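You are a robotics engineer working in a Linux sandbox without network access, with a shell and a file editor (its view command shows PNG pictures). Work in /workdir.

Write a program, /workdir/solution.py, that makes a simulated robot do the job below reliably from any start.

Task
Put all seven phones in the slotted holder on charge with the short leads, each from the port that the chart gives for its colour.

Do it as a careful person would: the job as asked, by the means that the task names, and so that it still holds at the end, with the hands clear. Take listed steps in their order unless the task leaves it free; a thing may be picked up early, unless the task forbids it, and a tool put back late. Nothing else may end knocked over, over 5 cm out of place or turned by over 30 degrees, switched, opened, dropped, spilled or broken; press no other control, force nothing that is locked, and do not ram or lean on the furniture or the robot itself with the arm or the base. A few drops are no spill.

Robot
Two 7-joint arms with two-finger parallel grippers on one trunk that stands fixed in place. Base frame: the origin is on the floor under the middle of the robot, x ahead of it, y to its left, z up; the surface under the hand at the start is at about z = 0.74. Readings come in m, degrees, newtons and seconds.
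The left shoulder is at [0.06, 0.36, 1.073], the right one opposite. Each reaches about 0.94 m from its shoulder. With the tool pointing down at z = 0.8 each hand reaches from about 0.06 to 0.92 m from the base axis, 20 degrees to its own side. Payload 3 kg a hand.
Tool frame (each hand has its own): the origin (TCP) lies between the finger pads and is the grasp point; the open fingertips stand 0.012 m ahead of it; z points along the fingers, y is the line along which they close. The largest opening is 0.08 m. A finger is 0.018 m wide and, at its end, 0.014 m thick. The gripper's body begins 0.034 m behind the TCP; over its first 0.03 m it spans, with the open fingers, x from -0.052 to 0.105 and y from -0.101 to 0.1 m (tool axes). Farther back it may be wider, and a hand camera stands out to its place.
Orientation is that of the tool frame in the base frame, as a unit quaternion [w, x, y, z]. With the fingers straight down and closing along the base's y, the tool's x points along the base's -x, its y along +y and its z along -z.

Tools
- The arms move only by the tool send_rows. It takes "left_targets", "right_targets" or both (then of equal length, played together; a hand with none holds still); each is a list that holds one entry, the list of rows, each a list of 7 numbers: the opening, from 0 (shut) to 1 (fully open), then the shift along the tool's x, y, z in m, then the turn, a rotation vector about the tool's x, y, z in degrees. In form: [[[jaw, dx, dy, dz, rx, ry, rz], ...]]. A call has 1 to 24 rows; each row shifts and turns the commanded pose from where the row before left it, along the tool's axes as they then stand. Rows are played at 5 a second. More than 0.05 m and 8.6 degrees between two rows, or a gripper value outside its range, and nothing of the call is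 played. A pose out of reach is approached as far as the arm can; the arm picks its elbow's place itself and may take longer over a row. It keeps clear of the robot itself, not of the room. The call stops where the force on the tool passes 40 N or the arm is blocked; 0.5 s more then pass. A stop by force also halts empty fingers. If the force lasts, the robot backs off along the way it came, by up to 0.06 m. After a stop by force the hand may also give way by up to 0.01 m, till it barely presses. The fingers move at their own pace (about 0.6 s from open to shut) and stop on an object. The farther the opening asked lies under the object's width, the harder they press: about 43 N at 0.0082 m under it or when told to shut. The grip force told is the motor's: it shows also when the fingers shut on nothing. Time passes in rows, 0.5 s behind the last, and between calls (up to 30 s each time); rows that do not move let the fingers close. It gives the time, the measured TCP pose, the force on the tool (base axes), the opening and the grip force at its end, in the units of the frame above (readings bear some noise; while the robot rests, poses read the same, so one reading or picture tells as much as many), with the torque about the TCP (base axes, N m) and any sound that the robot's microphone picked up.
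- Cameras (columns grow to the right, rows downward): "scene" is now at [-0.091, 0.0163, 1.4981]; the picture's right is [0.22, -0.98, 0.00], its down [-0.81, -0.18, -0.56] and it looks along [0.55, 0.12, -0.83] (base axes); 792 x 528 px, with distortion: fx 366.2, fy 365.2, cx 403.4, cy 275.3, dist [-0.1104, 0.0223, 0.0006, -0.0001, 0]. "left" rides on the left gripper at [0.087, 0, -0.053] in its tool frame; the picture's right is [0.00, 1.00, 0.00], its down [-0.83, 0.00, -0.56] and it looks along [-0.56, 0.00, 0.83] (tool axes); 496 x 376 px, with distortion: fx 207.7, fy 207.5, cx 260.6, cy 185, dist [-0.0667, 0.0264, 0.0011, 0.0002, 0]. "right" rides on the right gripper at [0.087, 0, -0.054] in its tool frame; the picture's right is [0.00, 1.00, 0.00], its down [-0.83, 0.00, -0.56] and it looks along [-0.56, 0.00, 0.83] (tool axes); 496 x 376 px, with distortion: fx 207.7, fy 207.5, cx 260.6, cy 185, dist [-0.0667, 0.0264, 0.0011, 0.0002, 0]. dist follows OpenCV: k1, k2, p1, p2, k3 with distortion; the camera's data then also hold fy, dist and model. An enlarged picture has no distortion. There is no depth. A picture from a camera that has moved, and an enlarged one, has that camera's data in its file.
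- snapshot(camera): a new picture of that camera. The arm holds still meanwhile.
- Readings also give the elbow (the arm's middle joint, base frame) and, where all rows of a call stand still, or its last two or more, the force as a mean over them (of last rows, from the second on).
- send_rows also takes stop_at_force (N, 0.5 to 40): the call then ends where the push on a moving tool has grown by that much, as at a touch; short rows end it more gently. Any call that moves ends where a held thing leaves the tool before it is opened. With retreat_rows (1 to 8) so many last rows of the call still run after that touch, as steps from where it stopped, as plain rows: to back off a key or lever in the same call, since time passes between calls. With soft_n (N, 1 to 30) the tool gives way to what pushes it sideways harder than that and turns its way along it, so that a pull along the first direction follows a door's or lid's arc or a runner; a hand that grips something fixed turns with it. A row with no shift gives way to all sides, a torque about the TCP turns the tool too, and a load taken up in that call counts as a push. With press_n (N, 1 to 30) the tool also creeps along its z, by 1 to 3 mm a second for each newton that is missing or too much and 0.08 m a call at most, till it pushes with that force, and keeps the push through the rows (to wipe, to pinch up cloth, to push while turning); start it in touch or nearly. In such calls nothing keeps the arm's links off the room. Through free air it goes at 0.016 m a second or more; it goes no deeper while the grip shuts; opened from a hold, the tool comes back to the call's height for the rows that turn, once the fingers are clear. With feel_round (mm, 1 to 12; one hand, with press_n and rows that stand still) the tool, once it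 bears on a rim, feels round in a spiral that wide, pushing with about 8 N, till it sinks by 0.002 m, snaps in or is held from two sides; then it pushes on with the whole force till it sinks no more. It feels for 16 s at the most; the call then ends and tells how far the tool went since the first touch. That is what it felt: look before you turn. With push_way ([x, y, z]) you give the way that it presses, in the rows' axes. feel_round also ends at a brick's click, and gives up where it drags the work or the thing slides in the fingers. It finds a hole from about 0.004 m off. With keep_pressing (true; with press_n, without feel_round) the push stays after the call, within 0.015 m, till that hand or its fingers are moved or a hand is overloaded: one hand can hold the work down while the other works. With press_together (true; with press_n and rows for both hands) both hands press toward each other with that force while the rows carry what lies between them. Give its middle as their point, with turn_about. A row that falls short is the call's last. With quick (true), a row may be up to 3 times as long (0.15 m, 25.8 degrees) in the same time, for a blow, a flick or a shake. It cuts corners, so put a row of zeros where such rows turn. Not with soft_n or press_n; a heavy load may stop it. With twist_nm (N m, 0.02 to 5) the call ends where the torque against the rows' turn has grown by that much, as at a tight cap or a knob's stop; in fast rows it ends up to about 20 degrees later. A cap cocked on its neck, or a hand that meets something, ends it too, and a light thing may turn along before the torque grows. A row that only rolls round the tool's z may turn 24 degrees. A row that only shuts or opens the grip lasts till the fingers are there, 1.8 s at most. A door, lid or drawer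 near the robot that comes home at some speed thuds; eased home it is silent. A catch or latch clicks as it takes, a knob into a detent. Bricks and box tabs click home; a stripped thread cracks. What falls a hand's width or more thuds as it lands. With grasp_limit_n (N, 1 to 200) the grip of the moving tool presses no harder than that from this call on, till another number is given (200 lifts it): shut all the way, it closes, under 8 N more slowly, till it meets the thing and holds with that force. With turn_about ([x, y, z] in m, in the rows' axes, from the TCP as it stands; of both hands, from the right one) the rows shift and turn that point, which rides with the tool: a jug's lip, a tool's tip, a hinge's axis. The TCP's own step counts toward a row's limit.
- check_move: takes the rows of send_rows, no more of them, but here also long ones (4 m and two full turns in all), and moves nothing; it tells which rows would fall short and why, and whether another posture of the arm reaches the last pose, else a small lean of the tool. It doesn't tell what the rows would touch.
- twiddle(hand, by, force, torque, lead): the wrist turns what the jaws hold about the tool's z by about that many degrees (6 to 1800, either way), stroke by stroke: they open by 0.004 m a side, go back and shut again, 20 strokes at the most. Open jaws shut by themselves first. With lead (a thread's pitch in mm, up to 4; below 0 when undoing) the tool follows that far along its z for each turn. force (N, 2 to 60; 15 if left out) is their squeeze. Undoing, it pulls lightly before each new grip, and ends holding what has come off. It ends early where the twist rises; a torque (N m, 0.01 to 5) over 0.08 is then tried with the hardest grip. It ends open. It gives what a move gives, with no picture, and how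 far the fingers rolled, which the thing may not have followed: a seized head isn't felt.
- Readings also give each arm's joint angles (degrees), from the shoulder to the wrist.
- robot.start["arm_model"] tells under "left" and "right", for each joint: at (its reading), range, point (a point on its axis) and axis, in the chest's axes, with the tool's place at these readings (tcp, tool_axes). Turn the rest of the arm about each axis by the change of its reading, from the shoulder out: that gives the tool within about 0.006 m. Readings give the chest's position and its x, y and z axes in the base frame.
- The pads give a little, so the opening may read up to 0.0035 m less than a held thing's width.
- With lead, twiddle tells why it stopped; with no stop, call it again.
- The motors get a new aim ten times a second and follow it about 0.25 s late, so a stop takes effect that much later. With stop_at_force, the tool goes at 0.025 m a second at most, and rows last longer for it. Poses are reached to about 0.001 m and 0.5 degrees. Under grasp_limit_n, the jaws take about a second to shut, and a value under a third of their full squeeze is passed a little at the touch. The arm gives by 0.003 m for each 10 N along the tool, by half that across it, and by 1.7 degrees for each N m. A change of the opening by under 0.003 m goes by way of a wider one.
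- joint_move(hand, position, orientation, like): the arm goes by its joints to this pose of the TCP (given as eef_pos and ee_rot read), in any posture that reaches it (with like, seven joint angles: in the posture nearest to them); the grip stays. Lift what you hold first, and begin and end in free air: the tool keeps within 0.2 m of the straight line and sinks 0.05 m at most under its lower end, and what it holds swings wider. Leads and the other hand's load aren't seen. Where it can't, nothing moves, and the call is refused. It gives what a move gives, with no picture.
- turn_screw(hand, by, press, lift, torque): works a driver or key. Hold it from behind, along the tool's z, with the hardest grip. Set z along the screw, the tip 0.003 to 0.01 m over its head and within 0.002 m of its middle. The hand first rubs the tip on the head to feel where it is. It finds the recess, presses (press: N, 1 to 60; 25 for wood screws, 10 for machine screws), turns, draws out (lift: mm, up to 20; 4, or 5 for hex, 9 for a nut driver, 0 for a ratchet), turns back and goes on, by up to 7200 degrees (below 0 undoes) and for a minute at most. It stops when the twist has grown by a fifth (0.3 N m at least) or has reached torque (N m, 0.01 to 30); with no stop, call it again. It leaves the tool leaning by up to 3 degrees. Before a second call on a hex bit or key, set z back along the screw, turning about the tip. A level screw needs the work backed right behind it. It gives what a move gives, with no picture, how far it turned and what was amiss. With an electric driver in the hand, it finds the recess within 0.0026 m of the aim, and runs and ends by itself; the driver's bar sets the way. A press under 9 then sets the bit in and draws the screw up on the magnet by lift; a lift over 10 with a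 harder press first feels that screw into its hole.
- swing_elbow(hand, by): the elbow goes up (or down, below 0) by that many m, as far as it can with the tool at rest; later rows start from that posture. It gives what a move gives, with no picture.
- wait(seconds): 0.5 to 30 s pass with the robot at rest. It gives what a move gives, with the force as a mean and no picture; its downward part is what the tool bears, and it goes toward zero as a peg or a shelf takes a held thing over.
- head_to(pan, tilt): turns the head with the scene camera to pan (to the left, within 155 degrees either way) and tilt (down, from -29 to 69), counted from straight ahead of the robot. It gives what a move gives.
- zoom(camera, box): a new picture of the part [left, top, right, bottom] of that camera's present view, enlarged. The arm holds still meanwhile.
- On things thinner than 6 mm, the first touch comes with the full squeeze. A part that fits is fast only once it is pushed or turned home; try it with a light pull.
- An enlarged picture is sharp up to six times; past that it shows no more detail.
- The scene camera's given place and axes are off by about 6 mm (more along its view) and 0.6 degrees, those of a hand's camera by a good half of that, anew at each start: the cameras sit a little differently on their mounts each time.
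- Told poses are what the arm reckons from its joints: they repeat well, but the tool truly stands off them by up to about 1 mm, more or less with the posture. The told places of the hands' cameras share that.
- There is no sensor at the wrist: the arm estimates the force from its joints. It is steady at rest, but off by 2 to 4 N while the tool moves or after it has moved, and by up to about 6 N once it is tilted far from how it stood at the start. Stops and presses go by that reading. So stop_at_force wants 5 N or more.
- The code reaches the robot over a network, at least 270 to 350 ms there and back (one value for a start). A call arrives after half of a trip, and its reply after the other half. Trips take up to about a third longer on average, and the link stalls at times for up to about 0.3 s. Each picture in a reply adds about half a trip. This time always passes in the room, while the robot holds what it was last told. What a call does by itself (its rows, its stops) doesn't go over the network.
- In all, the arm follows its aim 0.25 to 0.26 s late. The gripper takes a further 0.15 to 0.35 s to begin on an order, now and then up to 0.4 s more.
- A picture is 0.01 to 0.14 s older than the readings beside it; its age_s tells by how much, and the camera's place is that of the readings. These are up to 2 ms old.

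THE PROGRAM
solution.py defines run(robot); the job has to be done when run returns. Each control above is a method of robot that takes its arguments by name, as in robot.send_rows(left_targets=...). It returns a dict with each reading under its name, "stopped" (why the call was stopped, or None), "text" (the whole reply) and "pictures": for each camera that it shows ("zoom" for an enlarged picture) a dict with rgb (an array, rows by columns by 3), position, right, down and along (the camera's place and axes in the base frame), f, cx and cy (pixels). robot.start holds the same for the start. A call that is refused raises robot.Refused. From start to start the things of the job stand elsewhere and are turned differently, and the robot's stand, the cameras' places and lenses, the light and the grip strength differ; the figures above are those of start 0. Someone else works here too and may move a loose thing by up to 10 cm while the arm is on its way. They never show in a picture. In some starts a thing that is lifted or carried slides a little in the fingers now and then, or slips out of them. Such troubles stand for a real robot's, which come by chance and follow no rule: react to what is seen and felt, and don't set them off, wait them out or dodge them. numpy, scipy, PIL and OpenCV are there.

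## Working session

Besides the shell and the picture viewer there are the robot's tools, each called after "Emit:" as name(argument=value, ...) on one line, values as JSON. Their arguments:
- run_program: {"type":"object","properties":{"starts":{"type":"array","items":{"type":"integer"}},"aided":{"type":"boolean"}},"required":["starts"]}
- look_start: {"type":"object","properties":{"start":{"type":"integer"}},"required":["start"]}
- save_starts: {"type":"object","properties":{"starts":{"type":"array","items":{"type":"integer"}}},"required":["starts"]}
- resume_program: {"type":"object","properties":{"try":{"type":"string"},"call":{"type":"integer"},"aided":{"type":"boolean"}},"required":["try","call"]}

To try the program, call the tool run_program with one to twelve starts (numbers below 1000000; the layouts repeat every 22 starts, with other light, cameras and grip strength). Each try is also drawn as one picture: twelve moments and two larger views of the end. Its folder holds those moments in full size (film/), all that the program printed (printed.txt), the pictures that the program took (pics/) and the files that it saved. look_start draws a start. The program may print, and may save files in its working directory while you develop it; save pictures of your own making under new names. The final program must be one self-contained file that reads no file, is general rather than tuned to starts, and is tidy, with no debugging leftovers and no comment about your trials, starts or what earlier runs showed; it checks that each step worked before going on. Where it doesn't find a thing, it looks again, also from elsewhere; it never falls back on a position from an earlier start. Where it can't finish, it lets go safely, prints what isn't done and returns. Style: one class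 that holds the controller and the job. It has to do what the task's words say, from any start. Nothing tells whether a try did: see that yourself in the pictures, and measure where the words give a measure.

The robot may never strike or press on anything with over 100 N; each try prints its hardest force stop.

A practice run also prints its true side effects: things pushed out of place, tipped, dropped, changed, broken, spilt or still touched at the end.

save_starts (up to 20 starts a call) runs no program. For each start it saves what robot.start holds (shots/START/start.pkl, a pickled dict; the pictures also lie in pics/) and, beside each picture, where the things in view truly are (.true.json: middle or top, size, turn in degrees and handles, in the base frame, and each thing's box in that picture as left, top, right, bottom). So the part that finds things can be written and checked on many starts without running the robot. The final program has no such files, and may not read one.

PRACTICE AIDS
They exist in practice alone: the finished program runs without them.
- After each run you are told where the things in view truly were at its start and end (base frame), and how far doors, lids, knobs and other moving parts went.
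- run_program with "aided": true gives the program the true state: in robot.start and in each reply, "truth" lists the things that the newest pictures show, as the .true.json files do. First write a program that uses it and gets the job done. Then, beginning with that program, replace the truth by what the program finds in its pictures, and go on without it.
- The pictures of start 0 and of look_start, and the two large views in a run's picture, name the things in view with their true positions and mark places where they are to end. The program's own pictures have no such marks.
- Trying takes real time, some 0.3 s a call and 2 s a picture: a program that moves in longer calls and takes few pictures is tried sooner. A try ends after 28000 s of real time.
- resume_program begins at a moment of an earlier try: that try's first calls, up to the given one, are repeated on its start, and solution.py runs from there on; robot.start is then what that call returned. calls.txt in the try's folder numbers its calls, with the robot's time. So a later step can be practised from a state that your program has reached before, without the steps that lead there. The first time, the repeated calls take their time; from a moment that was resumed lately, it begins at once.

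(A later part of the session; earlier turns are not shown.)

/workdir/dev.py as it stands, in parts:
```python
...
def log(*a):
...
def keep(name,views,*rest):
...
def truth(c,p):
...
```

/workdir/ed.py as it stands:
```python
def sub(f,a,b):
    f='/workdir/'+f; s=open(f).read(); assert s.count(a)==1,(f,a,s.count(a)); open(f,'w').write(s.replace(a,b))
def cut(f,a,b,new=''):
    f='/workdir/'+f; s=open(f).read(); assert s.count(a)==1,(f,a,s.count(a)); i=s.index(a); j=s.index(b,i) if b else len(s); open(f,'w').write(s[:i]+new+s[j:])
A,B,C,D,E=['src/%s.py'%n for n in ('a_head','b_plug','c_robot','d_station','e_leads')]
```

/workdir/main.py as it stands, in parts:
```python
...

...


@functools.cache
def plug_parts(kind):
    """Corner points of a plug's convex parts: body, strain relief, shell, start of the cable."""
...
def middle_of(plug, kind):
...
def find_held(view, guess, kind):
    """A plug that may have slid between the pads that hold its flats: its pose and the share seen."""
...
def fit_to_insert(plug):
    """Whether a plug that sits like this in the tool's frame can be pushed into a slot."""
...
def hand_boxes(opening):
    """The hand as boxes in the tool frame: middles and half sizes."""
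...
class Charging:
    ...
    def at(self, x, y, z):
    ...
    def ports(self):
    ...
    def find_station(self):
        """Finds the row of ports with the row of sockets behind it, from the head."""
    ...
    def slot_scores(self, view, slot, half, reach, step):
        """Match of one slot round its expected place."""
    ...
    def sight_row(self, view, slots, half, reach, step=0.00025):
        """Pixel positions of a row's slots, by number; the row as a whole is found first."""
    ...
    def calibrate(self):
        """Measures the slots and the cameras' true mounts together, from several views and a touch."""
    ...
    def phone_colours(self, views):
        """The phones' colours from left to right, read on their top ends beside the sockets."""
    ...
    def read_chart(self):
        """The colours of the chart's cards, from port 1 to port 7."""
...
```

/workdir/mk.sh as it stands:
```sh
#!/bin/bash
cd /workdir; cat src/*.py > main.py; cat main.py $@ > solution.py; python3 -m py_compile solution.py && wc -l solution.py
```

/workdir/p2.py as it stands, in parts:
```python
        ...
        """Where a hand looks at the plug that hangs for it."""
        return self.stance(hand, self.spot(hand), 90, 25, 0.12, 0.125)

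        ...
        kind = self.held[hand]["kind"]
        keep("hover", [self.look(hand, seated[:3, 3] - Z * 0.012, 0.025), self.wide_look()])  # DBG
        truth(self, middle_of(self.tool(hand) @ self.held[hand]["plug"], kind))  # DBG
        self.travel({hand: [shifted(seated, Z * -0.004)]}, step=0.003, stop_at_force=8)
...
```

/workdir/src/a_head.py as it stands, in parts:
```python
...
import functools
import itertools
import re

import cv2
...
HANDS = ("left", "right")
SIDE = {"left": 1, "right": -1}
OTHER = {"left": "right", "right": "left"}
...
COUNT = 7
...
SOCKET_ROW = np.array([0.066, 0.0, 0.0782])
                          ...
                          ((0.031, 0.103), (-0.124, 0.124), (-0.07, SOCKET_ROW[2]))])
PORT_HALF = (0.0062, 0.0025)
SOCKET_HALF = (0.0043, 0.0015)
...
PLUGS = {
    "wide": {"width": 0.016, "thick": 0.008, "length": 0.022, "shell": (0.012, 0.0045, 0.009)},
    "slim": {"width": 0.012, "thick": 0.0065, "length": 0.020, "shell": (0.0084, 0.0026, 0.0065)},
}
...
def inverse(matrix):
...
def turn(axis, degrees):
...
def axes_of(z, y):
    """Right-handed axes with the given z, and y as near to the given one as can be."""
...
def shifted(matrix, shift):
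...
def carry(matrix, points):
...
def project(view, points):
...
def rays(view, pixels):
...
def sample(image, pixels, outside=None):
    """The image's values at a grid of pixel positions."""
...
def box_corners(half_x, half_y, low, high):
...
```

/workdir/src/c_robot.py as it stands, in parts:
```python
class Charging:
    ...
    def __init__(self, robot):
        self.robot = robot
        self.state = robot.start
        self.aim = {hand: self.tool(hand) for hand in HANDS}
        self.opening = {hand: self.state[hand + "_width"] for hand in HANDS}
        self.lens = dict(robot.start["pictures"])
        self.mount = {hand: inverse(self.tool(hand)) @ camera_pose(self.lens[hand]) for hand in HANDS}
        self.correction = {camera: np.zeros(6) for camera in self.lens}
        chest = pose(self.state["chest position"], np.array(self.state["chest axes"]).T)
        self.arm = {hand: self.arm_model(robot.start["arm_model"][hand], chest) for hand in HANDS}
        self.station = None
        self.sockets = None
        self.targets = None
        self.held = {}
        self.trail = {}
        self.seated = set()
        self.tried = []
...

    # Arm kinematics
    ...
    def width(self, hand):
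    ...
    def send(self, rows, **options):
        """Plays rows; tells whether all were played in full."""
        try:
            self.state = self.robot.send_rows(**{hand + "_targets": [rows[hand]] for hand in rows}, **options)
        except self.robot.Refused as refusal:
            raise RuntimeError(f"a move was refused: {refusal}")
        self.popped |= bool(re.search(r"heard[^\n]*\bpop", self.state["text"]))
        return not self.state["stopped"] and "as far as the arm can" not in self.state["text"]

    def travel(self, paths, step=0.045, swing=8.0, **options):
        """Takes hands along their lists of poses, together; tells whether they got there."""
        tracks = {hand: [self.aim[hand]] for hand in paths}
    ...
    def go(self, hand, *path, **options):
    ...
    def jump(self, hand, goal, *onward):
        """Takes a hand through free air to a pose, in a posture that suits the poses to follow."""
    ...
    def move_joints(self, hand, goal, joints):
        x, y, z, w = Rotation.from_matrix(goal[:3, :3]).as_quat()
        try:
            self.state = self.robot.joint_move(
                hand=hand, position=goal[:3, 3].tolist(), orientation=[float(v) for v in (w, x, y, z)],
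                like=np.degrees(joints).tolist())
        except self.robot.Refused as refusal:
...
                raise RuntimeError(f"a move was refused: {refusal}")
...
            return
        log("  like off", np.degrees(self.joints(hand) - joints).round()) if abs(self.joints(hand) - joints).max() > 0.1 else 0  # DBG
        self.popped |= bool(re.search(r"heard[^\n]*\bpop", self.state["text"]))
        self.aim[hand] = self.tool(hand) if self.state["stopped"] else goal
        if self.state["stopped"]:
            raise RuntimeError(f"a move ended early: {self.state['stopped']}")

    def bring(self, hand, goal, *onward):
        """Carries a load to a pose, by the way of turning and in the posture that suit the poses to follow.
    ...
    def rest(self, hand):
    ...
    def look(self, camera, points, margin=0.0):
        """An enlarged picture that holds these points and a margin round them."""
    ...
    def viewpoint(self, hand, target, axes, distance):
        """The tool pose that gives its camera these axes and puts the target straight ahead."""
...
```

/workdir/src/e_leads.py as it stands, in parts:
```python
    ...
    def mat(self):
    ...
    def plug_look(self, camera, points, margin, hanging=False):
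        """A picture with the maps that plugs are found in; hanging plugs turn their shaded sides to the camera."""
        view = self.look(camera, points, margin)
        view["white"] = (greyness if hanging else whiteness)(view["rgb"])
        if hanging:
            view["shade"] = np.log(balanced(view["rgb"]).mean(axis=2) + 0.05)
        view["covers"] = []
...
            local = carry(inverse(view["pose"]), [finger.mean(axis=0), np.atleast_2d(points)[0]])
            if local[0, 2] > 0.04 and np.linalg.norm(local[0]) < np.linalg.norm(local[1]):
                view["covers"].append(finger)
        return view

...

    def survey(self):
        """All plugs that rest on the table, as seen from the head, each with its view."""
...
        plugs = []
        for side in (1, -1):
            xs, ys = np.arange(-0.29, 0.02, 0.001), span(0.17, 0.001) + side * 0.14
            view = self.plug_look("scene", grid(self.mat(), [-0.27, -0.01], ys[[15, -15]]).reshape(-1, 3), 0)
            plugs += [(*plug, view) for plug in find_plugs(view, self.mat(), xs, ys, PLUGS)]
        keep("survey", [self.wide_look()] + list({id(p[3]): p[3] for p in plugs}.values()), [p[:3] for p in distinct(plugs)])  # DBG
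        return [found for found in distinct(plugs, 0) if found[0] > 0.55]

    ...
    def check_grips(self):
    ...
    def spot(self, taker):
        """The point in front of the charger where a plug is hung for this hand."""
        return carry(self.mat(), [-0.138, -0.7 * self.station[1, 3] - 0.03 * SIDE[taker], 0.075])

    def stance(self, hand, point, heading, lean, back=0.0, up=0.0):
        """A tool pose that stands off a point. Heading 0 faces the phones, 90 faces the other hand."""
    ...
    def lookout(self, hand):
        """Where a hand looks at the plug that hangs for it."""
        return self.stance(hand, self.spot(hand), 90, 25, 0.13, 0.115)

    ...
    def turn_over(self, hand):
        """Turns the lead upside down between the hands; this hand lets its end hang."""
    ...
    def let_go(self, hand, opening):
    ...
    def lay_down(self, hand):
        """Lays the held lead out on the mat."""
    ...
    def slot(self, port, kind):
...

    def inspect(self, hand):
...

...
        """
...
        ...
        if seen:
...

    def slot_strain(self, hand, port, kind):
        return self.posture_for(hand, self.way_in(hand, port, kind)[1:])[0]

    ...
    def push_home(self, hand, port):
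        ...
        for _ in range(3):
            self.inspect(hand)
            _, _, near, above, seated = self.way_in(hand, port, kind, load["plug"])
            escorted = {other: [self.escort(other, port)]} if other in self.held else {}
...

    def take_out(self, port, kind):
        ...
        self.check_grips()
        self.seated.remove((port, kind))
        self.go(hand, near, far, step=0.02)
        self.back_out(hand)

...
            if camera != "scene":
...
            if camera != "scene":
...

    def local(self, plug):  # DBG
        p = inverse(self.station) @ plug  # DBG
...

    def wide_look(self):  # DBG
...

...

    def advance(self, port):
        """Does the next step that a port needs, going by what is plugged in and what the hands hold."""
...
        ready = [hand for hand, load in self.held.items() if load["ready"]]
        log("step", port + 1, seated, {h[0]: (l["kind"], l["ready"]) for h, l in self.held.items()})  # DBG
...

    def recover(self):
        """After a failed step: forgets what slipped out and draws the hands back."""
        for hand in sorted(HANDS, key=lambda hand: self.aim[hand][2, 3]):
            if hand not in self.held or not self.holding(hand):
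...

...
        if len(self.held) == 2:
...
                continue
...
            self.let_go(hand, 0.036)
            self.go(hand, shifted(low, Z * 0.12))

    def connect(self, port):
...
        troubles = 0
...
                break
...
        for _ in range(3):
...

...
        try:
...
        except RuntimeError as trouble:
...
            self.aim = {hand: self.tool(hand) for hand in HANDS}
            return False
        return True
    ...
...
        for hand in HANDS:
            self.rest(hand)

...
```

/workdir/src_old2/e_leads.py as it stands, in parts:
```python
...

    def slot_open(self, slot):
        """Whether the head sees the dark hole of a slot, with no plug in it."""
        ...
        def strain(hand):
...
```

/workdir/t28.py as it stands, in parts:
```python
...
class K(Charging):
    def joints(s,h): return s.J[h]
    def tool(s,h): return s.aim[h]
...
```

View /workdir/viz/a.png

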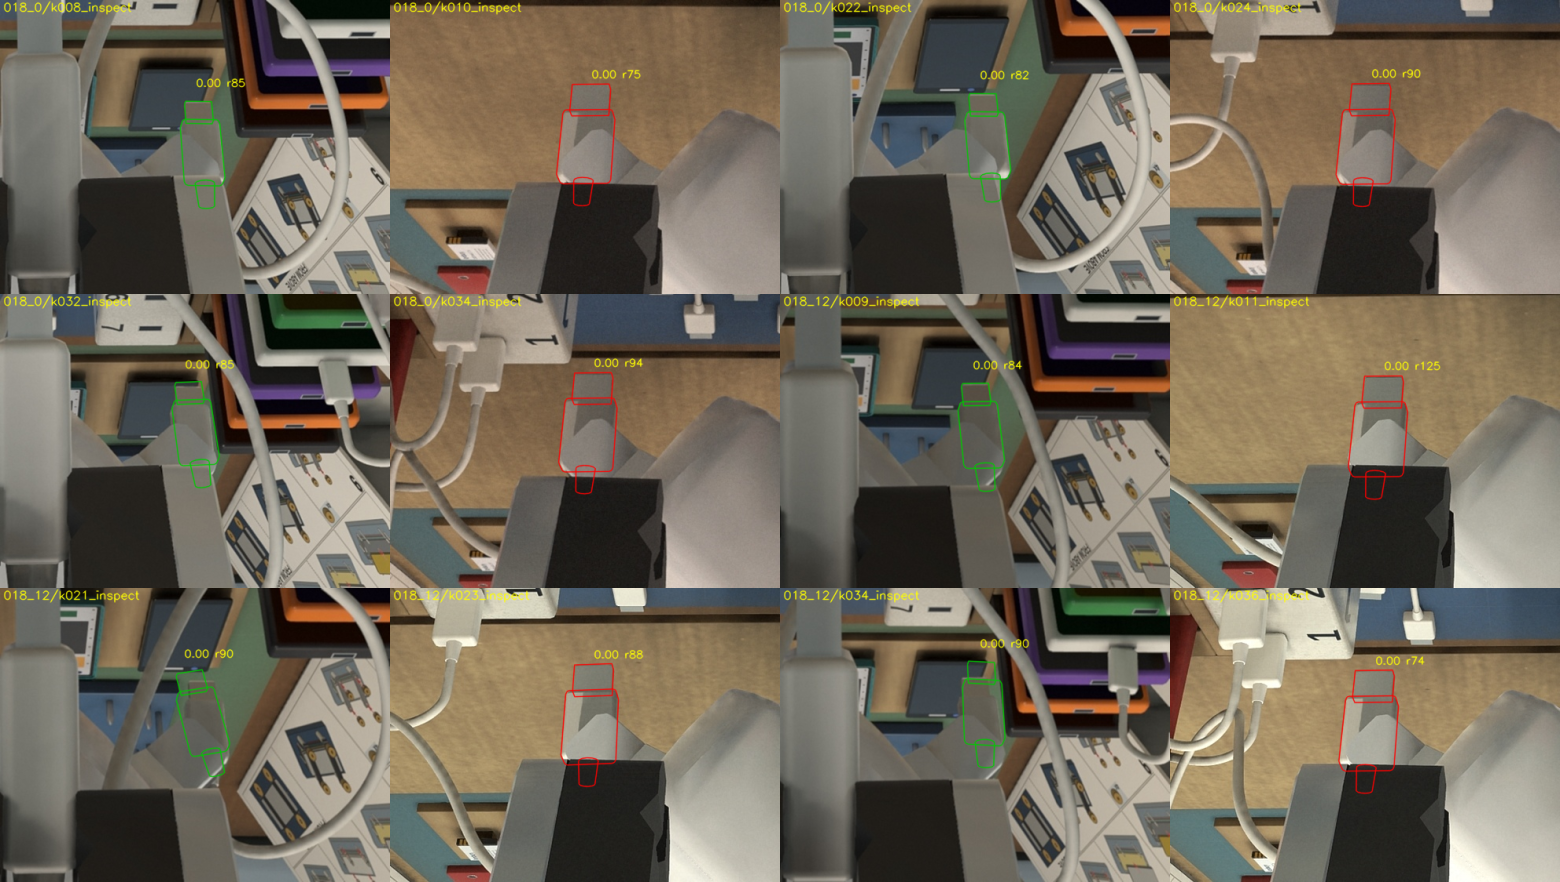

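```bash
cd /workdir && cat > p3.py <<'EOF'
from ed import *
# refused joint moves: go by rows instead
cut(C,'''        except self.robot.Refused as refusal:
            raise RuntimeError(f"a move was refused: {refusal}")
        log("  like off"''','''        log("  like off"''','''        except self.robot.Refused as refusal:
            log("  refused", hand, goal[:3, 3] * 1000, "%.2f" % self.strain(hand, self.joints(hand), [goal]))  # DBG
            if self.strain(hand, self.joints(hand), [goal]) >= 1:
                raise RuntimeError(f"a move was refused: {refusal}")
            self.go(hand, goal)
            return
''')
sub(C,'''        return not self.state["stopped"] and "as far''','''        self.popped |= bool(re.search(r"heard[^\\n]*\\bpop", self.state["text"]))
        return not self.state["stopped"] and "as far''')
sub(C,'''        self.aim[hand] = self.tool(hand) if self.state["stopped"] else goal
''','''        self.popped |= bool(re.search(r"heard[^\\n]*\\bpop", self.state["text"]))
        self.aim[hand] = self.tool(hand) if self.state["stopped"] else goal
''')
sub(C,'''        self.tried = []
''','''        self.tried = []
        self.popped = False
''')
sub(A,'import itertools\n','import itertools\nimport re\n')
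sub(B,'''@functools.cache
def plug_parts''','''def novelty(view, earlier):
    """About 1 where a view differs from an earlier one from the same place, about 0 elsewhere."""
    pixels = np.indices(view["rgb"].shape[1::-1]).T
    before = sample(earlier["rgb"], project(earlier, earlier["pose"][:3, 3] + rays(view, pixels)))
    now, before = (np.log(cv2.GaussianBlur(rgb.astype(np.float32), (0, 0), 1) + 20) for rgb in (view["rgb"], before))
    return np.clip(np.linalg.norm(now - before, axis=2) / 0.35, 0.04, 1.1)


@functools.cache
def plug_parts''')
cut(E,'''        view["covers"] = []
''','''    def survey''','''        view["covers"] = []
        for finger in itertools.chain(*map(self.fingers, HANDS)):
            local = carry(inverse(view["pose"]), [finger.mean(axis=0), np.atleast_2d(points)[0]])
            if local[0, 2] > 0.04 and np.linalg.norm(local[0]) < np.linalg.norm(local[1]):
                view["covers"].append(finger)
        return view

    def fingers(self, hand):
        """The corners of the boxes that a hand's fingers take up."""
        middles, halves = hand_boxes(self.width(hand))
        return [carry(self.tool(hand), middle + box_corners(*half[:2], -half[2], half[2]) * 1.1)
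                for middle, half in zip(middles[5:], halves[5:])]

''')
sub(E,'[-0.135, -0.7 * self.station[1, 3] - 0.03 * SIDE[taker], 0.065]','[-0.138, -0.7 * self.station[1, 3] - 0.03 * SIDE[taker], 0.075]')
sub(E,'90, 25, 0.12, 0.125)','90, 25, 0.13, 0.115)')
cut(E,'    def inspect(self, hand):','    def slot_strain','''    def inspect(self, hand, port):
        """Lowers a plug into the view of the other hand's camera, and measures how it sits in the fingers.

        A picture from before tells it from what lies behind. The nearest free slot tells how the camera errs.
        """
        load, camera = self.held[hand], OTHER[hand]
        kind, low = load["kind"], shifted(self.aim[hand], Z * -0.028)
        middle = middle_of(low @ load["plug"], kind)
        empty = self.look(camera, middle, 0.03)
        self.go(hand, low, step=0.015)
        self.check_grips()
        view = self.look(camera, middle, 0.03)
        view.update(white=novelty(view, empty), shade=np.zeros(view["rgb"].shape[:2]), covers=self.fingers(hand))
        slots = np.array([self.slot(other, kind) for other in range(COUNT) if (other, kind) not in self.seated])
        row = self.look(camera, slots, 0.02)
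        keep("inspect", [view, empty, row], self.tool(hand) @ load["plug"], kind, slots, hand)  # DBG
        seen = self.sight_row(row, slots, SLOT_HALF[kind], 0.008)
        log("  slots", {int((slots[n] - middle)[1] * 1000): ((seen[n] - project(row, slots[n])) / row["f"] * 300).round(1).tolist() for n in seen})  # DBG
        if seen:
            nearest = min(seen, key=lambda number: np.linalg.norm(slots[number] - middle))
            view["centre"] = view["centre"] + (seen[nearest] - project(row, slots[nearest])) * view["f"] / row["f"]
        plug, share = find_held(view, self.tool(hand) @ load["plug"], kind)
        log("  inspect", hand, kind, "%.2f" % share, (middle_of(plug, kind) - middle) * 1000, "tilt %.0f" % np.degrees(plug[0, 2]))  # DBG
        truth(self, middle)  # DBG
        if share > 0.6:
            load["plug"] = inverse(self.tool(hand)) @ plug
            load["ready"] = fit_to_insert(load["plug"])
        if not load["ready"]:
            raise RuntimeError(f"the {kind} plug has slid in the fingers")

''')
sub(E,'self.inspect(hand)\n','self.inspect(hand, port)\n')
sub(E,'def inspect(self, hand, port):','def inspect(self, hand):')
sub(E,'self.inspect(hand, port)\n','self.inspect(hand)\n')
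sub(A,'''PORT_HALF = (0.0062, 0.0025)
SOCKET_HALF = (0.0043, 0.0015)
''','''PORT_HALF = (0.0062, 0.0025)
SOCKET_HALF = (0.0043, 0.0015)
SLOT_HALF = {"wide": PORT_HALF, "slim": SOCKET_HALF}
''')
sub(E,'''        keep("hover", [self.look(hand, seated[:3, 3] - Z * 0.012, 0.025), self.wide_look()])  # DBG
''','')
sub(E,'''        self.seated.remove((port, kind))
''','''        self.seated.remove((port, kind))
''')
cut(E,'    def slot_open','    def local','''    def check_slots(self, cameras):
        """Strikes the plugs off whose slots one of these cameras sees open."""
        for camera in cameras:
            if camera != "scene":
                axes = self.station[:3, :3] @ turn(X, -20 * SIDE[camera]) @ turn(Y, -50) @ axes_of(-Z, X)
                self.jump(camera, self.viewpoint(camera, self.at(*SOCKET_ROW / 2), axes, 0.36))
            for kind, half in SLOT_HALF.items():
                slots = [self.slot(port, kind) for port in range(COUNT)]
                view = self.look(camera, slots, 0.02)
                scores = [self.slot_scores(view, slot, half, 0.003, 0.00025).max() for slot in slots]
                log("  open?", camera, kind, *["%s%.2f" % ("*" * ((port, kind) in self.seated), s) for port, s in enumerate(scores)])  # DBG
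                keep("slots", [view], slots)  # DBG
                if self.popped:  # DBG2
                    self.seated -= {(port, kind) for port, score in enumerate(scores) if score > 0.8}
            if camera != "scene":
                self.rest(camera)

''')
cut(E,'    def connect(self, port):',None,'''    def put_away(self, port):
        """Lets go of the lead in the hands, close over the mat."""
        if len(self.held) == 2:
            self.turn_over(min(self.held, key=lambda hand: self.aim[hand][2, 3]))
        for hand in list(self.held):
            self.rest(OTHER[hand])
            if not self.plugged(port):
                self.lay_down(hand)
                continue
            low = self.stance(hand, self.ports()[port], 0, 5, 0.1, -0.02)
            self.bring(hand, shifted(low, Z * 0.1), low)
            self.go(hand, low)
            self.let_go(hand, 0.036)
            self.go(hand, shifted(low, Z * 0.12))

    def connect(self, port):
        """Links a port with its phone. After each third trouble the lead is put down and one is chosen anew."""
        troubles = 0
        for _ in range(40):
            if len(self.plugged(port)) == 2 or troubles == 9:
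                break
            if not self.attempt(self.advance, port):
                troubles += 1
                self.attempt(self.recover)
                if troubles % 3 == 0 and not self.plugged(port):
                    self.attempt(self.put_away, port)
        for _ in range(3):
            if self.held and not self.attempt(self.put_away, port):
                self.attempt(self.recover)
        for hand in list(self.held):
            self.attempt(self.let_go, hand, 0.036)

    def attempt(self, step, *arguments):
        """Does a step; tells whether it worked."""
        try:
            step(*arguments)
        except RuntimeError as trouble:
            print(f"Trouble: {trouble}.")
            log("TROUBLE", step.__name__, trouble)  # DBG
            keep("trouble", [self.wide_look()] + [self.look(h, self.tool(h)[:3, 3], 0.05) for h in HANDS]) if self.station is not None else 0  # DBG
            self.aim = {hand: self.tool(hand) for hand in HANDS}
            return False
        return True

    def prepare(self):
        """Measures the station and finds the socket for each port."""
        for hand in HANDS:
            self.rest(hand)
        self.correction = {camera: np.zeros(6) for camera in self.lens}
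        self.find_station()
        phones = self.phone_colours(self.calibrate())
        self.targets = [self.sockets[phones.index(colour)] for colour in self.read_chart()]
        log(self.station[:3, 3] * 1000, "yaw %.2f" % np.degrees(self.station[1, 0]))  # DBG

    def rest_both(self):
        for hand in HANDS:
            self.rest(hand)

    def undone(self):
        return [port for port in range(COUNT) if len(self.plugged(port)) < 2]

    def run(self):
        if any(self.attempt(self.prepare) for _ in range(4)):
            for _ in range(3):
                for port in self.undone():
                    self.connect(port)
                    if port % 3 == 0: self.attempt(self.rest_both) and self.attempt(self.check_slots, ["scene"])  # DBG
                if self.attempt(self.rest_both):
                    self.attempt(self.check_slots, ["scene", *HANDS])
                if not self.undone():
                    break
        if not self.attempt(self.rest_both):
            self.attempt(self.recover)
        for port in self.undone():
            print(f"Not done: port {port + 1} is not linked with its phone.")
        keep("end", [self.wide_look()])  # DBG
''')
sub(E,'''    def advance(self, port):''','''    def plugged(self, port):
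        """The ends of a port's lead that are plugged in."""
        return [kind for kind in PLUGS if (port, kind) in self.seated]

    def advance(self, port):''')
sub(E,'''        seated = [kind for kind in PLUGS if (port, kind) in self.seated]
        ready''','''        seated = self.plugged(port)
        ready''')
sub(E,'''        for hand in HANDS:
            self.rest(hand)
        plugs = []''','''        self.rest_both()
        plugs = []''')
sub(E,'''        for hand in HANDS:
            self.rest(hand)
        self.correction''','''        self.rest_both()
        self.correction''')
sub(E,'''        self.aim = {hand: self.tool(hand) for hand in HANDS}
        for hand in sorted''','''        for hand in sorted''')
EOF
python3 p3.py && sed -i 's/if self.popped:  # DBG2/if self.popped:/' src/e_leads.py && ./mk.sh dev.py && grep -h -o "heard.\{0,60\}" runs/01[5-8]*/moves.txt | sort | uniq -c | sort -rn | head; time python3 t28.py
```

```text
1633 solution.py
     28 heard: snap 
(0.568, 0.115)
   1 r slim 1.83/1.43 j:hang3 bright 0.68 1 bleft 0.79 S4
   2 l wide 1.83/1.43 j:pick4 shift holder (np.float64(0.01942263857155881), np.float64(24.000000000000004)) 0.032 shift holder (np.float64(0.02720877351947962), np.float64(24.000000000000004)) 0.032 shift holder (np.float64(0.035389634099265974), np.float64(24.000000000000004)) 0.032 shift holder (np.float64(0.04307492486380247), np.float64(24.000000000000007)) 0.032 ERR over the hanging wide plug could not be taken
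   3 l wide 2.16/1.76 over:l0.76 bright 0.67 S1 bleft 0.80 S2 wide:l0.72 wide:l0.72 wide:l0.74
   4 l wide 2.00/1.60 bright 0.77 S4 bleft 0.88 S4 wide:l0.76 wide:l0.75 wide:l0.77
   5 l wide 2.31/1.91 bright 0.72 S1 bleft 0.91 S4 wide:l0.79 wide:l0.77 wide:l0.80
   6 l wide 2.11/1.71 bright 0.76 S4 bleft 0.93 S4 wide:l0.81 wide:l0.79 wide:l0.81
   7 l wide 2.38/1.98 bright 0.77 S4 bleft 0.95 S4 wide:l0.82 wide:l0.79 wide:l0.82
(0.568, 0.065)
   1 r slim 1.86/1.46 bright 0.70 1 slim:r0.70 bleft 0.81 S4 wide:l0.71
   2 l wide 1.94/1.54 j:pick3 bright 0.77 S4 bleft 0.81 S2 wide:l0.74 wide:l0.73 wide:l0.75
   3 l wide 2.27/1.87 bright 0.68 1 bleft 0.89 S4 wide:l0.77 wide:l0.76 wide:l0.78
   4 l wide 2.08/1.68 bright 0.75 S4 bleft 0.92 S4 wide:l0.80 wide:l0.78 wide:l0.80
   5 l wide 2.37/1.97 bright 0.76 S4 bleft 0.94 S4 wide:l0.81 wide:l0.79 wide:l0.82
   6 l wide 2.13/1.73 bright 0.73 S4 bleft 0.95 S4 wide:l0.82 wide:l0.79 wide:l0.82
   7 l wide 2.38/1.98 bright 0.76 S4 bleft 0.93 S3 wide:l0.82 wide:l0.79 wide:l0.82
(0.568, -0.085)
   1 l wide 2.11/1.71 j:hang3 bright 0.73 S3 bleft 0.94 S4 wide:l0.81 wide:l0.79 wide:l0.82
   2 l wide 2.13/1.73 j:hang3 bright 0.71 S3 bleft 0.95 S4 wide:l0.82 wide:l0.79 wide:l0.82
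   3 l wide 2.38/1.98 j:hang3 bright 0.74 S3 bleft 0.93 S3 wide:l0.82 wide:l0.79 wide:l0.82
   4 l wide 2.12/1.72 j:hang3 bright 0.62 S3 bleft 0.94 S4 wide:l0.81 wide:l0.78 wide:l0.82
   5 l wide 2.34/1.94 j:hang3 bright 0.71 S3 bleft 0.91 S3 wide:l0.79 wide:l0.76 wide:l0.80
   6 l wide 2.05/1.65 j:hang3 bright 0.57 S3 bleft 0.90 S4 wide:l0.77 wide:l0.74 wide:l0.78
   7 l wide 2.24/1.84 j:hang3 bright 0.67 S3 bleft 0.86 S3 wide:l0.74 wide:l0.70 wide:l0.75
(0.618, -0.035)
   1 l wide 1.86/1.46 bright 0.66 S4 bleft 0.81 S4
   2 l wide 1.90/1.50 bright 0.66 S5 bleft 0.83 S4 wide:l0.70 wide:l0.71
   3 l wide 2.17/1.77 bright 0.67 S4 bleft 0.84 S4 wide:l0.71 wide:l0.72
   4 l wide 1.93/1.53 bright 0.61 S5 bleft 0.85 S4 wide:l0.71 wide:l0.72
   5 l wide 2.17/1.77 bright 0.66 S4 bleft 0.84 S4 wide:l0.71 wide:l0.72
   6 l wide 1.90/1.50 bright 0.59 S5 bleft 0.83 S4 wide:l0.71
   7 l wide 2.12/1.72 bright 0.64 S5 bleft 0.79 S3
(0.718, 0.065)
   1 l wide 1.80/1.40 bright 0.64 1 bleft 0.68 S5
   2 l wide 1.80/1.40 bleft 0.68 S4
   3 l wide 2.05/1.65 bright 0.81 1 slim:r0.81 bright 0.64 1 bleft 0.70 S4
   4 l wide 1.80/1.40 bleft 0.72 S4
   5 l wide 2.05/1.65 bright 0.62 1 bleft 0.74 S4
   6 l wide 1.80/1.40 bleft 0.77 S4
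   7 l wide 2.05/1.65 bleft 0.76 1 wide:l0.76 wide:l0.74
(0.718, -0.085)
   1 l wide 1.80/1.40 bleft 0.74 S4
   2 l wide 1.80/1.40 bleft 0.77 S4
   3 l wide 2.05/1.65 bleft 0.76 S3
   4 l wide 1.80/1.40 bright 0.49 S3 bleft 0.74 S3
   5 l wide 2.05/1.65 bleft 0.68 S2
   6 l wide 1.80/1.40 bright 0.45 S3 bleft 0.59 S2
   7 l wide 2.05/1.65 bright 0.62 1 bleft 0.49 S1
real	0m51.571s
user	0m51.561s
sys	0m0.084s
```

```bash
cd /workdir && grep -rh -o ".\{0,40\}\bpop\b.\{0,30\}" runs/*/log.txt runs/*/moves.txt runs/*/printed.txt | sort | uniq -c | sort -rn | head -5; nproc; free -g | head -2; df -h /workdir | tail -1
```

```text
      1 72] F[-1.0, -0.4, -0.9] w0.0071  heard: pop 
      1 72] F[-0.8, -1.2, -0.3] w0.0080  heard: pop 
      1 71] F[-0.8, -0.2, -1.1] w0.0070  heard: pop 
      1 56] F[-1.2, -0.3, -1.1] w0.0070  heard: pop 
      1 55] F[-0.6, -1.3, -0.8] w0.0070  heard: pop 
2
               total        used        free      shared  buff/cache   available
Mem:               3           0           3           0           0           3
/dev/vda        252G  4.1G   78G   6% /
```

Emit:
run_program(starts=[0,1,2,3,4,5,6,7], aided=true)

```text
start 0: the program ran to its end; ended at 1239 s after 659 calls; force stops 0; side effects: none; picture: runs/019_start0/film.png
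truly, at the start (base frame, m): short lead middle [0.355, 0.024, 0.742]; wide plug middle [0.347, 0.21, 0.744], turned 91.0 degrees; slim plug middle [0.363, -0.16, 0.743], turned 94.0 degrees; short lead middle [0.384, 0.09, 0.742]; wide plug middle [0.393, 0.276, 0.744], turned 86.0 degrees; slim plug middle [0.376, -0.093, 0.743], turned 88.0 degrees; short lead middle [0.402, 0.028, 0.742]; wide plug middle [0.407, 0.214, 0.744], turned 87.0 degrees; slim plug middle [0.396, -0.156, 0.743], turned 89.0 degrees; short lead middle [0.433, 0.086, 0.742]; wide plug middle [0.433, 0.272, 0.744], turned 88.0 degrees; slim plug middle [0.433, -0.098, 0.743], turned 93.0 degrees; short lead middle [0.458, 0.042, 0.742]; wide plug middle [0.458, 0.228, 0.744], turned 88.0 degrees; slim plug middle [0.458, -0.142, 0.743], turned 93.0 degrees; short lead middle [0.483, 0.086, 0.742]
truly, at the end (base frame, m): short lead middle [0.649, 0.196, 0.877]; wide plug middle [0.568, 0.179, 0.812], turned -90.0 degrees; slim plug middle [0.634, 0.142, 0.89], turned 91.0 degrees; short lead middle [0.619, 0.135, 0.872]; wide plug middle [0.568, 0.141, 0.812], turned -90.0 degrees; slim plug middle [0.633, 0.065, 0.891], turned 92.0 degrees; short lead middle [0.609, 0.18, 0.881]; wide plug middle [0.568, 0.103, 0.812], turned -90.0 degrees; slim plug middle [0.634, 0.179, 0.891], turned 91.0 degrees; short lead middle [0.609, 0.057, 0.876]; wide plug middle [0.568, 0.065, 0.812], turned -90.0 degrees; slim plug middle [0.634, -0.011, 0.892], turned 92.0 degrees; short lead middle [0.608, 0.116, 0.889]; wide plug middle [0.568, 0.027, 0.812], turned 90.0 degrees; slim plug middle [0.634, 0.103, 0.89], turned -89.0 degrees; short lead middle [0.622, 0.012, 0.876]
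real time 3684

start 1: the program ran to its end; ended at 1175 s after 650 calls; force stops 0; side effects: none; picture: runs/019_start1/film.png
truly, at the start (base frame, m): short lead middle [0.346, 0.062, 0.743]; wide plug middle [0.349, 0.242, 0.744], turned 116.0 degrees; slim plug middle [0.376, -0.117, 0.743], turned -14.0 degrees; short lead middle [0.382, 0.148, 0.743]; wide plug middle [0.371, 0.333, 0.744], turned 99.0 degrees; slim plug middle [0.387, -0.035, 0.743], turned 88.0 degrees; short lead middle [0.366, 0.083, 0.744]; wide plug middle [0.342, 0.256, 0.752], turned 149.0 degrees; slim plug middle [0.336, -0.096, 0.743], turned 50.0 degrees; short lead middle [0.42, 0.138, 0.742]; wide plug middle [0.409, 0.324, 0.744], turned 94.0 degrees; slim plug middle [0.431, -0.045, 0.743], turned 125.0 degrees; short lead middle [0.458, 0.092, 0.742]; wide plug middle [0.458, 0.278, 0.744], turned 88.0 degrees; slim plug middle [0.458, -0.092, 0.743], turned 93.0 degrees; short lead middle [0.501, 0.148, 0.742]
truly, at the end (base frame, m): short lead middle [0.605, 0.177, 0.862]; wide plug middle [0.568, 0.191, 0.812], turned -90.0 degrees; slim plug middle [0.635, 0.116, 0.89], turned 91.0 degrees; short lead middle [0.61, 0.243, 0.888]; wide plug middle [0.568, 0.153, 0.812], turned 90.0 degrees; slim plug middle [0.635, 0.229, 0.891], turned -90.0 degrees; short lead middle [0.646, 0.251, 0.894]; wide plug middle [0.568, 0.229, 0.812], turned 90.0 degrees; slim plug middle [0.635, 0.192, 0.89], turned -91.0 degrees; short lead middle [0.623, 0.11, 0.872]; wide plug middle [0.568, 0.115, 0.812], turned -90.0 degrees; slim plug middle [0.633, 0.04, 0.89], turned 92.0 degrees; short lead middle [0.596, 0.143, 0.871]; wide plug middle [0.568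, 0.077, 0.812], turned -90.0 degrees; slim plug middle [0.634, 0.154, 0.89], turned 91.0 degrees; short lead middle [0.616, 0.083, 0.899]
Trouble: a move ended early: out of reach.
Trouble: the wide plug is not in the fingers (0.0 m).
real time 3568

start 2: the program ran to its end; ended at 1733 s after 960 calls; force stops 0; side effects: none; picture: runs/019_start2/film.png
truly, at the start (base frame, m): short lead middle [0.353, -0.129, 0.742]; wide plug middle [0.349, 0.057, 0.744], turned 89.0 degrees; slim plug middle [0.357, -0.312, 0.743], turned 92.0 degrees; short lead middle [0.367, -0.068, 0.742]; wide plug middle [0.359, 0.117, 0.744], turned 91.0 degrees; slim plug middle [0.375, -0.252, 0.743], turned 94.0 degrees; short lead middle [0.408, -0.108, 0.742]; wide plug middle [0.408, 0.078, 0.744], turned 88.0 degrees; slim plug middle [0.408, -0.292, 0.743], turned 93.0 degrees; short lead middle [0.433, -0.064, 0.742]; wide plug middle [0.433, 0.122, 0.744], turned 88.0 degrees; slim plug middle [0.433, -0.248, 0.743], turned 93.0 degrees; short lead middle [0.461, -0.123, 0.742]; wide plug middle [0.459, 0.063, 0.744], turned 89.0 degrees; slim plug middle [0.464, -0.306, 0.743], turned 92.0 degrees; short lead middle [0.48, -0.057, 0.742]
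truly, at the end (base frame, m): short lead middle [0.655, -0.022, 0.892]; wide plug middle [0.568, -0.009, 0.812], turned 90.0 degrees; slim plug middle [0.635, -0.085, 0.89], turned -89.0 degrees; short lead middle [0.656, 0.025, 0.87]; wide plug middle [0.568, 0.029, 0.812], turned -90.0 degrees; slim plug middle [0.634, -0.009, 0.89], turned 91.0 degrees; short lead middle [0.609, 0.038, 0.891]; wide plug middle [0.568, -0.047, 0.812], turned -90.0 degrees; slim plug middle [0.634, 0.029, 0.89], turned 90.0 degrees; short lead middle [0.648, -0.092, 0.905]; wide plug middle [0.568, -0.085, 0.812], turned 90.0 degrees; slim plug middle [0.634, -0.161, 0.89], turned -90.0 degrees; short lead middle [0.619, -0.139, 0.873]; wide plug middle [0.568, -0.161, 0.812], turned -90.0 degrees; slim plug middle [0.634, -0.198, 0.89], turned 91.0 degrees; short lead middle [0.624, -0.041, 0.895]
Trouble: the slim plug is not where it was seen.
Trouble: the slim plug is not where it was seen.
Trouble: the slim plug is not where it was seen.
Trouble: the slim plug is not where it was seen.
Trouble: the slim plug is not where it was seen.
Trouble: the slim plug is not where it was seen.
Trouble: the slim plug is not where it was seen.
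Trouble: the slim plug is not where it was seen.
Trouble: the slim plug is not where it was seen.
Trouble: the slim plug is not where it was seen.
Trouble: the slim plug is not where it was seen.
Trouble: the slim plug is not where it was seen.
Trouble: the slim plug is not where it was seen.
Trouble: the slim plug is not where it was seen.
Trouble: the slim plug is not where it was seen.
Trouble: the slim plug is not where it was seen.
Trouble: the slim plug is not where it was seen.
Trouble: the slim plug is not where it was seen.
Trouble: the slim plug is not where it was seen.
Trouble: the slim plug is not where it was seen.
Trouble: the slim plug is not where it was seen.
Trouble: the slim plug is not where it was seen.
Trouble: the slim plug is not where it was seen.
Trouble: the slim plug is not where it was seen.
Trouble: the slim plug is not where it was seen.
Trouble: the slim plug is not where it was seen.
Trouble: the slim plug is not where it was seen.
Not done: port 7 is not linked with its phone.
real time 4650

start 3: the program ran to its end; ended at 1174 s after 651 calls; force stops 0; side effects: none; picture: runs/019_start3/film.png
truly, at the start (base frame, m): short lead middle [0.39, -0.052, 0.742]; wide plug middle [0.386, 0.134, 0.744], turned 90.0 degrees; slim plug middle [0.394, -0.236, 0.743], turned 92.0 degrees; short lead middle [0.421, -0.015, 0.742]; wide plug middle [0.421, 0.171, 0.744], turned 88.0 degrees; slim plug middle [0.421, -0.198, 0.743], turned 94.0 degrees; short lead middle [0.442, -0.083, 0.742]; wide plug middle [0.451, 0.103, 0.744], turned 93.0 degrees; slim plug middle [0.432, -0.266, 0.743], turned 87.0 degrees; short lead middle [0.466, -0.013, 0.742]; wide plug middle [0.46, 0.173, 0.744], turned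 88.0 degrees; slim plug middle [0.472, -0.196, 0.743], turned 92.0 degrees; short lead middle [0.51, -0.073, 0.742]; wide plug middle [0.506, 0.113, 0.744], turned 90.0 degrees; slim plug middle [0.515, -0.257, 0.743], turned 92.0 degrees; short lead middle [0.563, -0.002, 0.742]
truly, at the end (base frame, m): short lead middle [0.7, 0.092, 0.88]; wide plug middle [0.618, 0.079, 0.812], turned -90.0 degrees; slim plug middle [0.684, 0.041, 0.89], turned 90.0 degrees; short lead middle [0.673, 0.035, 0.876]; wide plug middle [0.618, 0.041, 0.812], turned -90.0 degrees; slim plug middle [0.684, -0.035, 0.89], turned 91.0 degrees; short lead middle [0.655, 0.071, 0.882]; wide plug middle [0.618, 0.003, 0.812], turned -90.0 degrees; slim plug middle [0.684, 0.079, 0.89], turned 92.0 degrees; short lead middle [0.673, -0.041, 0.876]; wide plug middle [0.618, -0.035, 0.812], turned -90.0 degrees; slim plug middle [0.684, -0.11, 0.89], turned 92.0 degrees; short lead middle [0.656, 0.011, 0.892]; wide plug middle [0.618, -0.073, 0.812], turned -90.0 degrees; slim plug middle [0.684, 0.003, 0.89], turned 90.0 degrees; short lead middle [0.671, -0.087, 0.88]
real time 3643

start 4: the program ran to its end; ended at 1261 s after 664 calls; force stops 0; side effects: none; picture: runs/019_start4/film.png
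truly, at the start (base frame, m): short lead middle [0.345, 0.073, 0.742]; wide plug middle [0.344, 0.259, 0.744], turned 89.0 degrees; slim plug middle [0.346, -0.111, 0.743], turned 91.0 degrees; short lead middle [0.383, 0.086, 0.742]; wide plug middle [0.383, 0.272, 0.744], turned 88.0 degrees; slim plug middle [0.383, -0.098, 0.743], turned 93.0 degrees; short lead middle [0.408, 0.042, 0.742]; wide plug middle [0.408, 0.228, 0.744], turned 88.0 degrees; slim plug middle [0.408, -0.142, 0.743], turned 93.0 degrees; short lead middle [0.444, 0.1, 0.742]; wide plug middle [0.446, 0.285, 0.744], turned 88.0 degrees; slim plug middle [0.442, -0.084, 0.743], turned 116.0 degrees; short lead middle [0.463, 0.015, 0.742]; wide plug middle [0.457, 0.2, 0.744], turned 94.0 degrees; slim plug middle [0.474, -0.169, 0.743], turned 92.0 degrees; short lead middle [0.483, 0.086, 0.742]
truly, at the end (base frame, m): short lead middle [0.639, 0.205, 0.9]; wide plug middle [0.568, 0.179, 0.812], turned 92.0 degrees; slim plug middle [0.634, 0.141, 0.89], turned -90.0 degrees; short lead middle [0.622, 0.135, 0.875]; wide plug middle [0.568, 0.141, 0.812], turned -90.0 degrees; slim plug middle [0.634, 0.065, 0.89], turned 92.0 degrees; short lead middle [0.622, 0.187, 0.883]; wide plug middle [0.568, 0.103, 0.812], turned -90.0 degrees; slim plug middle [0.634, 0.179, 0.89], turned 91.0 degrees; short lead middle [0.624, 0.059, 0.875]; wide plug middle [0.568, 0.065, 0.812], turned -90.0 degrees; slim plug middle [0.634, -0.011, 0.89], turned 91.0 degrees; short lead middle [0.594, 0.108, 0.889]; wide plug middle [0.568, 0.027, 0.812], turned -90.0 degrees; slim plug middle [0.634, 0.103, 0.89], turned 90.0 degrees; short lead middle [0.617, 0.01, 0.877]
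real time 3801

start 5: the program ran to its end; ended at 3105 s after 1817 calls; force stops 0; side effects: none; picture: runs/019_start5/film.png
truly, at the start (base frame, m): short lead middle [0.438, -0.116, 0.742]; wide plug middle [0.436, 0.07, 0.744], turned 89.0 degrees; slim plug middle [0.44, -0.3, 0.743], turned 92.0 degrees; short lead middle [0.483, -0.014, 0.742]; wide plug middle [0.483, 0.172, 0.744], turned 88.0 degrees; slim plug middle [0.483, -0.198, 0.743], turned 93.0 degrees; short lead middle [0.508, -0.058, 0.742]; wide plug middle [0.508, 0.128, 0.744], turned 88.0 degrees; slim plug middle [0.508, -0.242, 0.743], turned 93.0 degrees; short lead middle [0.531, -0.002, 0.742]; wide plug middle [0.529, 0.184, 0.744], turned 89.0 degrees; slim plug middle [0.533, -0.186, 0.743], turned 92.0 degrees; short lead middle [0.562, -0.061, 0.742]; wide plug middle [0.556, 0.125, 0.744], turned 81.0 degrees; slim plug middle [0.568, -0.245, 0.743], turned 92.0 degrees; short lead middle [0.57, -0.005, 0.742]
truly, at the end (base frame, m): short lead middle [0.752, 0.089, 0.888]; wide plug middle [0.668, 0.079, 0.812], turned 90.0 degrees; slim plug middle [0.734, 0.041, 0.89], turned -90.0 degrees; short lead middle [0.725, 0.035, 0.876]; wide plug middle [0.668, 0.041, 0.812], turned -90.0 degrees; slim plug middle [0.734, -0.035, 0.89], turned 91.0 degrees; short lead middle [0.701, 0.088, 0.892]; wide plug middle [0.668, 0.003, 0.812], turned -90.0 degrees; slim plug middle [0.734, 0.079, 0.891], turned 91.0 degrees; short lead middle [0.531, -0.002, 0.742]; wide plug middle [0.542, 0.183, 0.744], turned 87.0 degrees; slim plug middle [0.533, -0.186, 0.743], turned 93.0 degrees; short lead middle [0.724, -0.039, 0.861]; wide plug middle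 [0.669, -0.035, 0.812], turned -90.0 degrees; slim plug middle [0.734, -0.11, 0.89], turned 91.0 degrees; short lead middle [0.717, -0.067, 0.9]
 was seen.
Trouble: the wide plug is not in the fingers (0.0 m).
Trouble: the wide plug is not in the fingers (0.0 m).
Trouble: the slim plug is not where it was seen.
Trouble: the wide plug is not in the fingers (0.0 m).
Trouble: the wide plug is not in the fingers (0.0 m).
Trouble: the slim plug cannot be taken where it lies.
Trouble: the wide plug is not in the fingers (0.0 m).
Trouble: the wide plug is not in the fingers (0.0 m).
Trouble: the slim plug is not where it was seen.
Trouble: the wide plug is not in the fingers (0.0 m).
Trouble: the wide plug is not in the fingers (0.0 m).
Trouble: the slim plug is not where it was seen.
Trouble: the wide plug is not in the fingers (0.0 m).
Trouble: the slim plug cannot be taken where it lies.
Trouble: the wide plug is not in the fingers (0.0 m).
Trouble: the wide plug is not in the fingers (0.0 m).
Trouble: the wide plug is not in the fingers (0.0 m).
Trouble: the slim plug cannot be taken where it lies.
Trouble: the wide plug is not in the fingers (0.0 m).
Trouble: the wide plug is not in the fingers (0.0 m).
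Trouble: the slim plug is not where it was seen.
Trouble: the wide plug is not in the fingers (0.0 m).
Trouble: the slim plug is not where it was seen.
Trouble: the wide plug is not in the fingers (0.0 m).
Trouble: the wide plug is not in the fingers (0.0 m).
Trouble: the slim plug cannot be taken where it lies.
Trouble: the wide plug is not in the fingers (0.0 m).
Trouble: the wide plug is not in the fingers (0.0 m).
Trouble: the wide plug is not in the fingers (0.0 m).
Trouble: the slim plug is not where it was seen.
Trouble: the wide plug is not in the fingers (0.0 m).
Trouble: the wide plug is not in the fingers (0.0 m).
Trouble: the slim plug is not where it was seen.
Trouble: the wide plug is not in the fingers (0.0 m).
Trouble: the wide plug is not in the fingers (0.0 m).
Trouble: the slim plug is not where it was seen.
Trouble: the wide plug is not in the fingers (0.0 m).
Trouble: the wide plug is not in the fingers (0.0 m).
Trouble: the slim plug cannot be taken where it lies.
Trouble: the wide plug is not in the fingers (0.0 m).
Trouble: the wide plug is not in the fingers (0.0 m).
Trouble: the slim plug is not where it was seen.
Trouble: the wide plug is not in the fingers (0.0 m).
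Trouble: the wide plug is not in the fingers (0.0 m).
Trouble: the slim plug is not where it was seen.
Not done: port 5 is not linked with its phone.
Not done: port 6 is not linked with its phone.
real time 6935

start 6: the program ran to its end; ended at 1207 s after 656 calls; force stops 0; side effects: none; picture: runs/019_start6/film.png
truly, at the start (base frame, m): short lead middle [0.449, -0.002, 0.742]; wide plug middle [0.455, 0.184, 0.744], turned 86.0 degrees; slim plug middle [0.443, -0.186, 0.743], turned 89.0 degrees; short lead middle [0.483, -0.014, 0.742]; wide plug middle [0.483, 0.172, 0.744], turned 88.0 degrees; slim plug middle [0.483, -0.198, 0.743], turned 93.0 degrees; short lead middle [0.497, -0.065, 0.742]; wide plug middle [0.495, 0.121, 0.744], turned 89.0 degrees; slim plug middle [0.499, -0.248, 0.743], turned 92.0 degrees; short lead middle [0.533, -0.014, 0.742]; wide plug middle [0.533, 0.172, 0.744], turned 88.0 degrees; slim plug middle [0.533, -0.198, 0.743], turned 93.0 degrees; short lead middle [0.549, -0.078, 0.742]; wide plug middle [0.548, 0.108, 0.744], turned 88.0 degrees; slim plug middle [0.55, -0.262, 0.743], turned 91.0 degrees; short lead middle [0.574, -0.001, 0.742]
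truly, at the end (base frame, m): short lead middle [0.752, 0.084, 0.882]; wide plug middle [0.669, 0.079, 0.813], turned -90.0 degrees; slim plug middle [0.734, 0.041, 0.89], turned 90.0 degrees; short lead middle [0.725, 0.035, 0.877]; wide plug middle [0.668, 0.041, 0.812], turned -90.0 degrees; slim plug middle [0.734, -0.035, 0.89], turned 92.0 degrees; short lead middle [0.722, 0.088, 0.883]; wide plug middle [0.668, 0.003, 0.812], turned -91.0 degrees; slim plug middle [0.734, 0.079, 0.89], turned 90.0 degrees; short lead middle [0.724, -0.041, 0.866]; wide plug middle [0.668, -0.035, 0.812], turned -90.0 degrees; slim plug middle [0.734, -0.11, 0.891], turned 92.0 degrees; short lead middle [0.705, 0.009, 0.884]; wide plug middle [0.668, -0.073, 0.812], turned -90.0 degrees; slim plug middle [0.733, 0.003, 0.89], turned 89.0 degrees; short lead middle [0.718, -0.088, 0.875]
real time 3743

start 7: the program ran to its end; ended at 1247 s after 700 calls; force stops 0; side effects: none; picture: runs/019_start7/film.png
truly, at the start (base frame, m): short lead middle [0.344, 0.039, 0.742]; wide plug middle [0.354, 0.225, 0.744], turned 85.0 degrees; slim plug middle [0.334, -0.144, 0.743], turned 88.0 degrees; short lead middle [0.383, 0.086, 0.742]; wide plug middle [0.383, 0.272, 0.744], turned 88.0 degrees; slim plug middle [0.383, -0.098, 0.743], turned 93.0 degrees; short lead middle [0.407, 0.022, 0.742]; wide plug middle [0.406, 0.208, 0.744], turned 88.0 degrees; slim plug middle [0.408, -0.162, 0.743], turned 91.0 degrees; short lead middle [0.425, 0.088, 0.742]; wide plug middle [0.422, 0.274, 0.744], turned 89.0 degrees; slim plug middle [0.427, -0.096, 0.743], turned 92.0 degrees; short lead middle [0.456, 0.039, 0.742]; wide plug middle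 [0.454, 0.225, 0.744], turned 89.0 degrees; slim plug middle [0.458, -0.145, 0.743], turned 92.0 degrees; short lead middle [0.483, 0.086, 0.742]
truly, at the end (base frame, m): short lead middle [0.636, 0.209, 0.899]; wide plug middle [0.568, 0.179, 0.812], turned 90.0 degrees; slim plug middle [0.635, 0.141, 0.89], turned -90.0 degrees; short lead middle [0.623, 0.135, 0.876]; wide plug middle [0.568, 0.141, 0.812], turned -90.0 degrees; slim plug middle [0.633, 0.065, 0.89], turned 93.0 degrees; short lead middle [0.611, 0.182, 0.877]; wide plug middle [0.567, 0.103, 0.812], turned -90.0 degrees; slim plug middle [0.634, 0.179, 0.89], turned 91.0 degrees; short lead middle [0.611, 0.056, 0.872]; wide plug middle [0.568, 0.065, 0.812], turned -90.0 degrees; slim plug middle [0.636, -0.011, 0.892], turned 92.0 degrees; short lead middle [0.604, 0.118, 0.888]; wide plug middle [0.568, 0.027, 0.812], turned 90.0 degrees; slim plug middle [0.634, 0.103, 0.891], turned -90.0 degrees; short lead middle [0.625, 0.012, 0.877]
real time 4086
```

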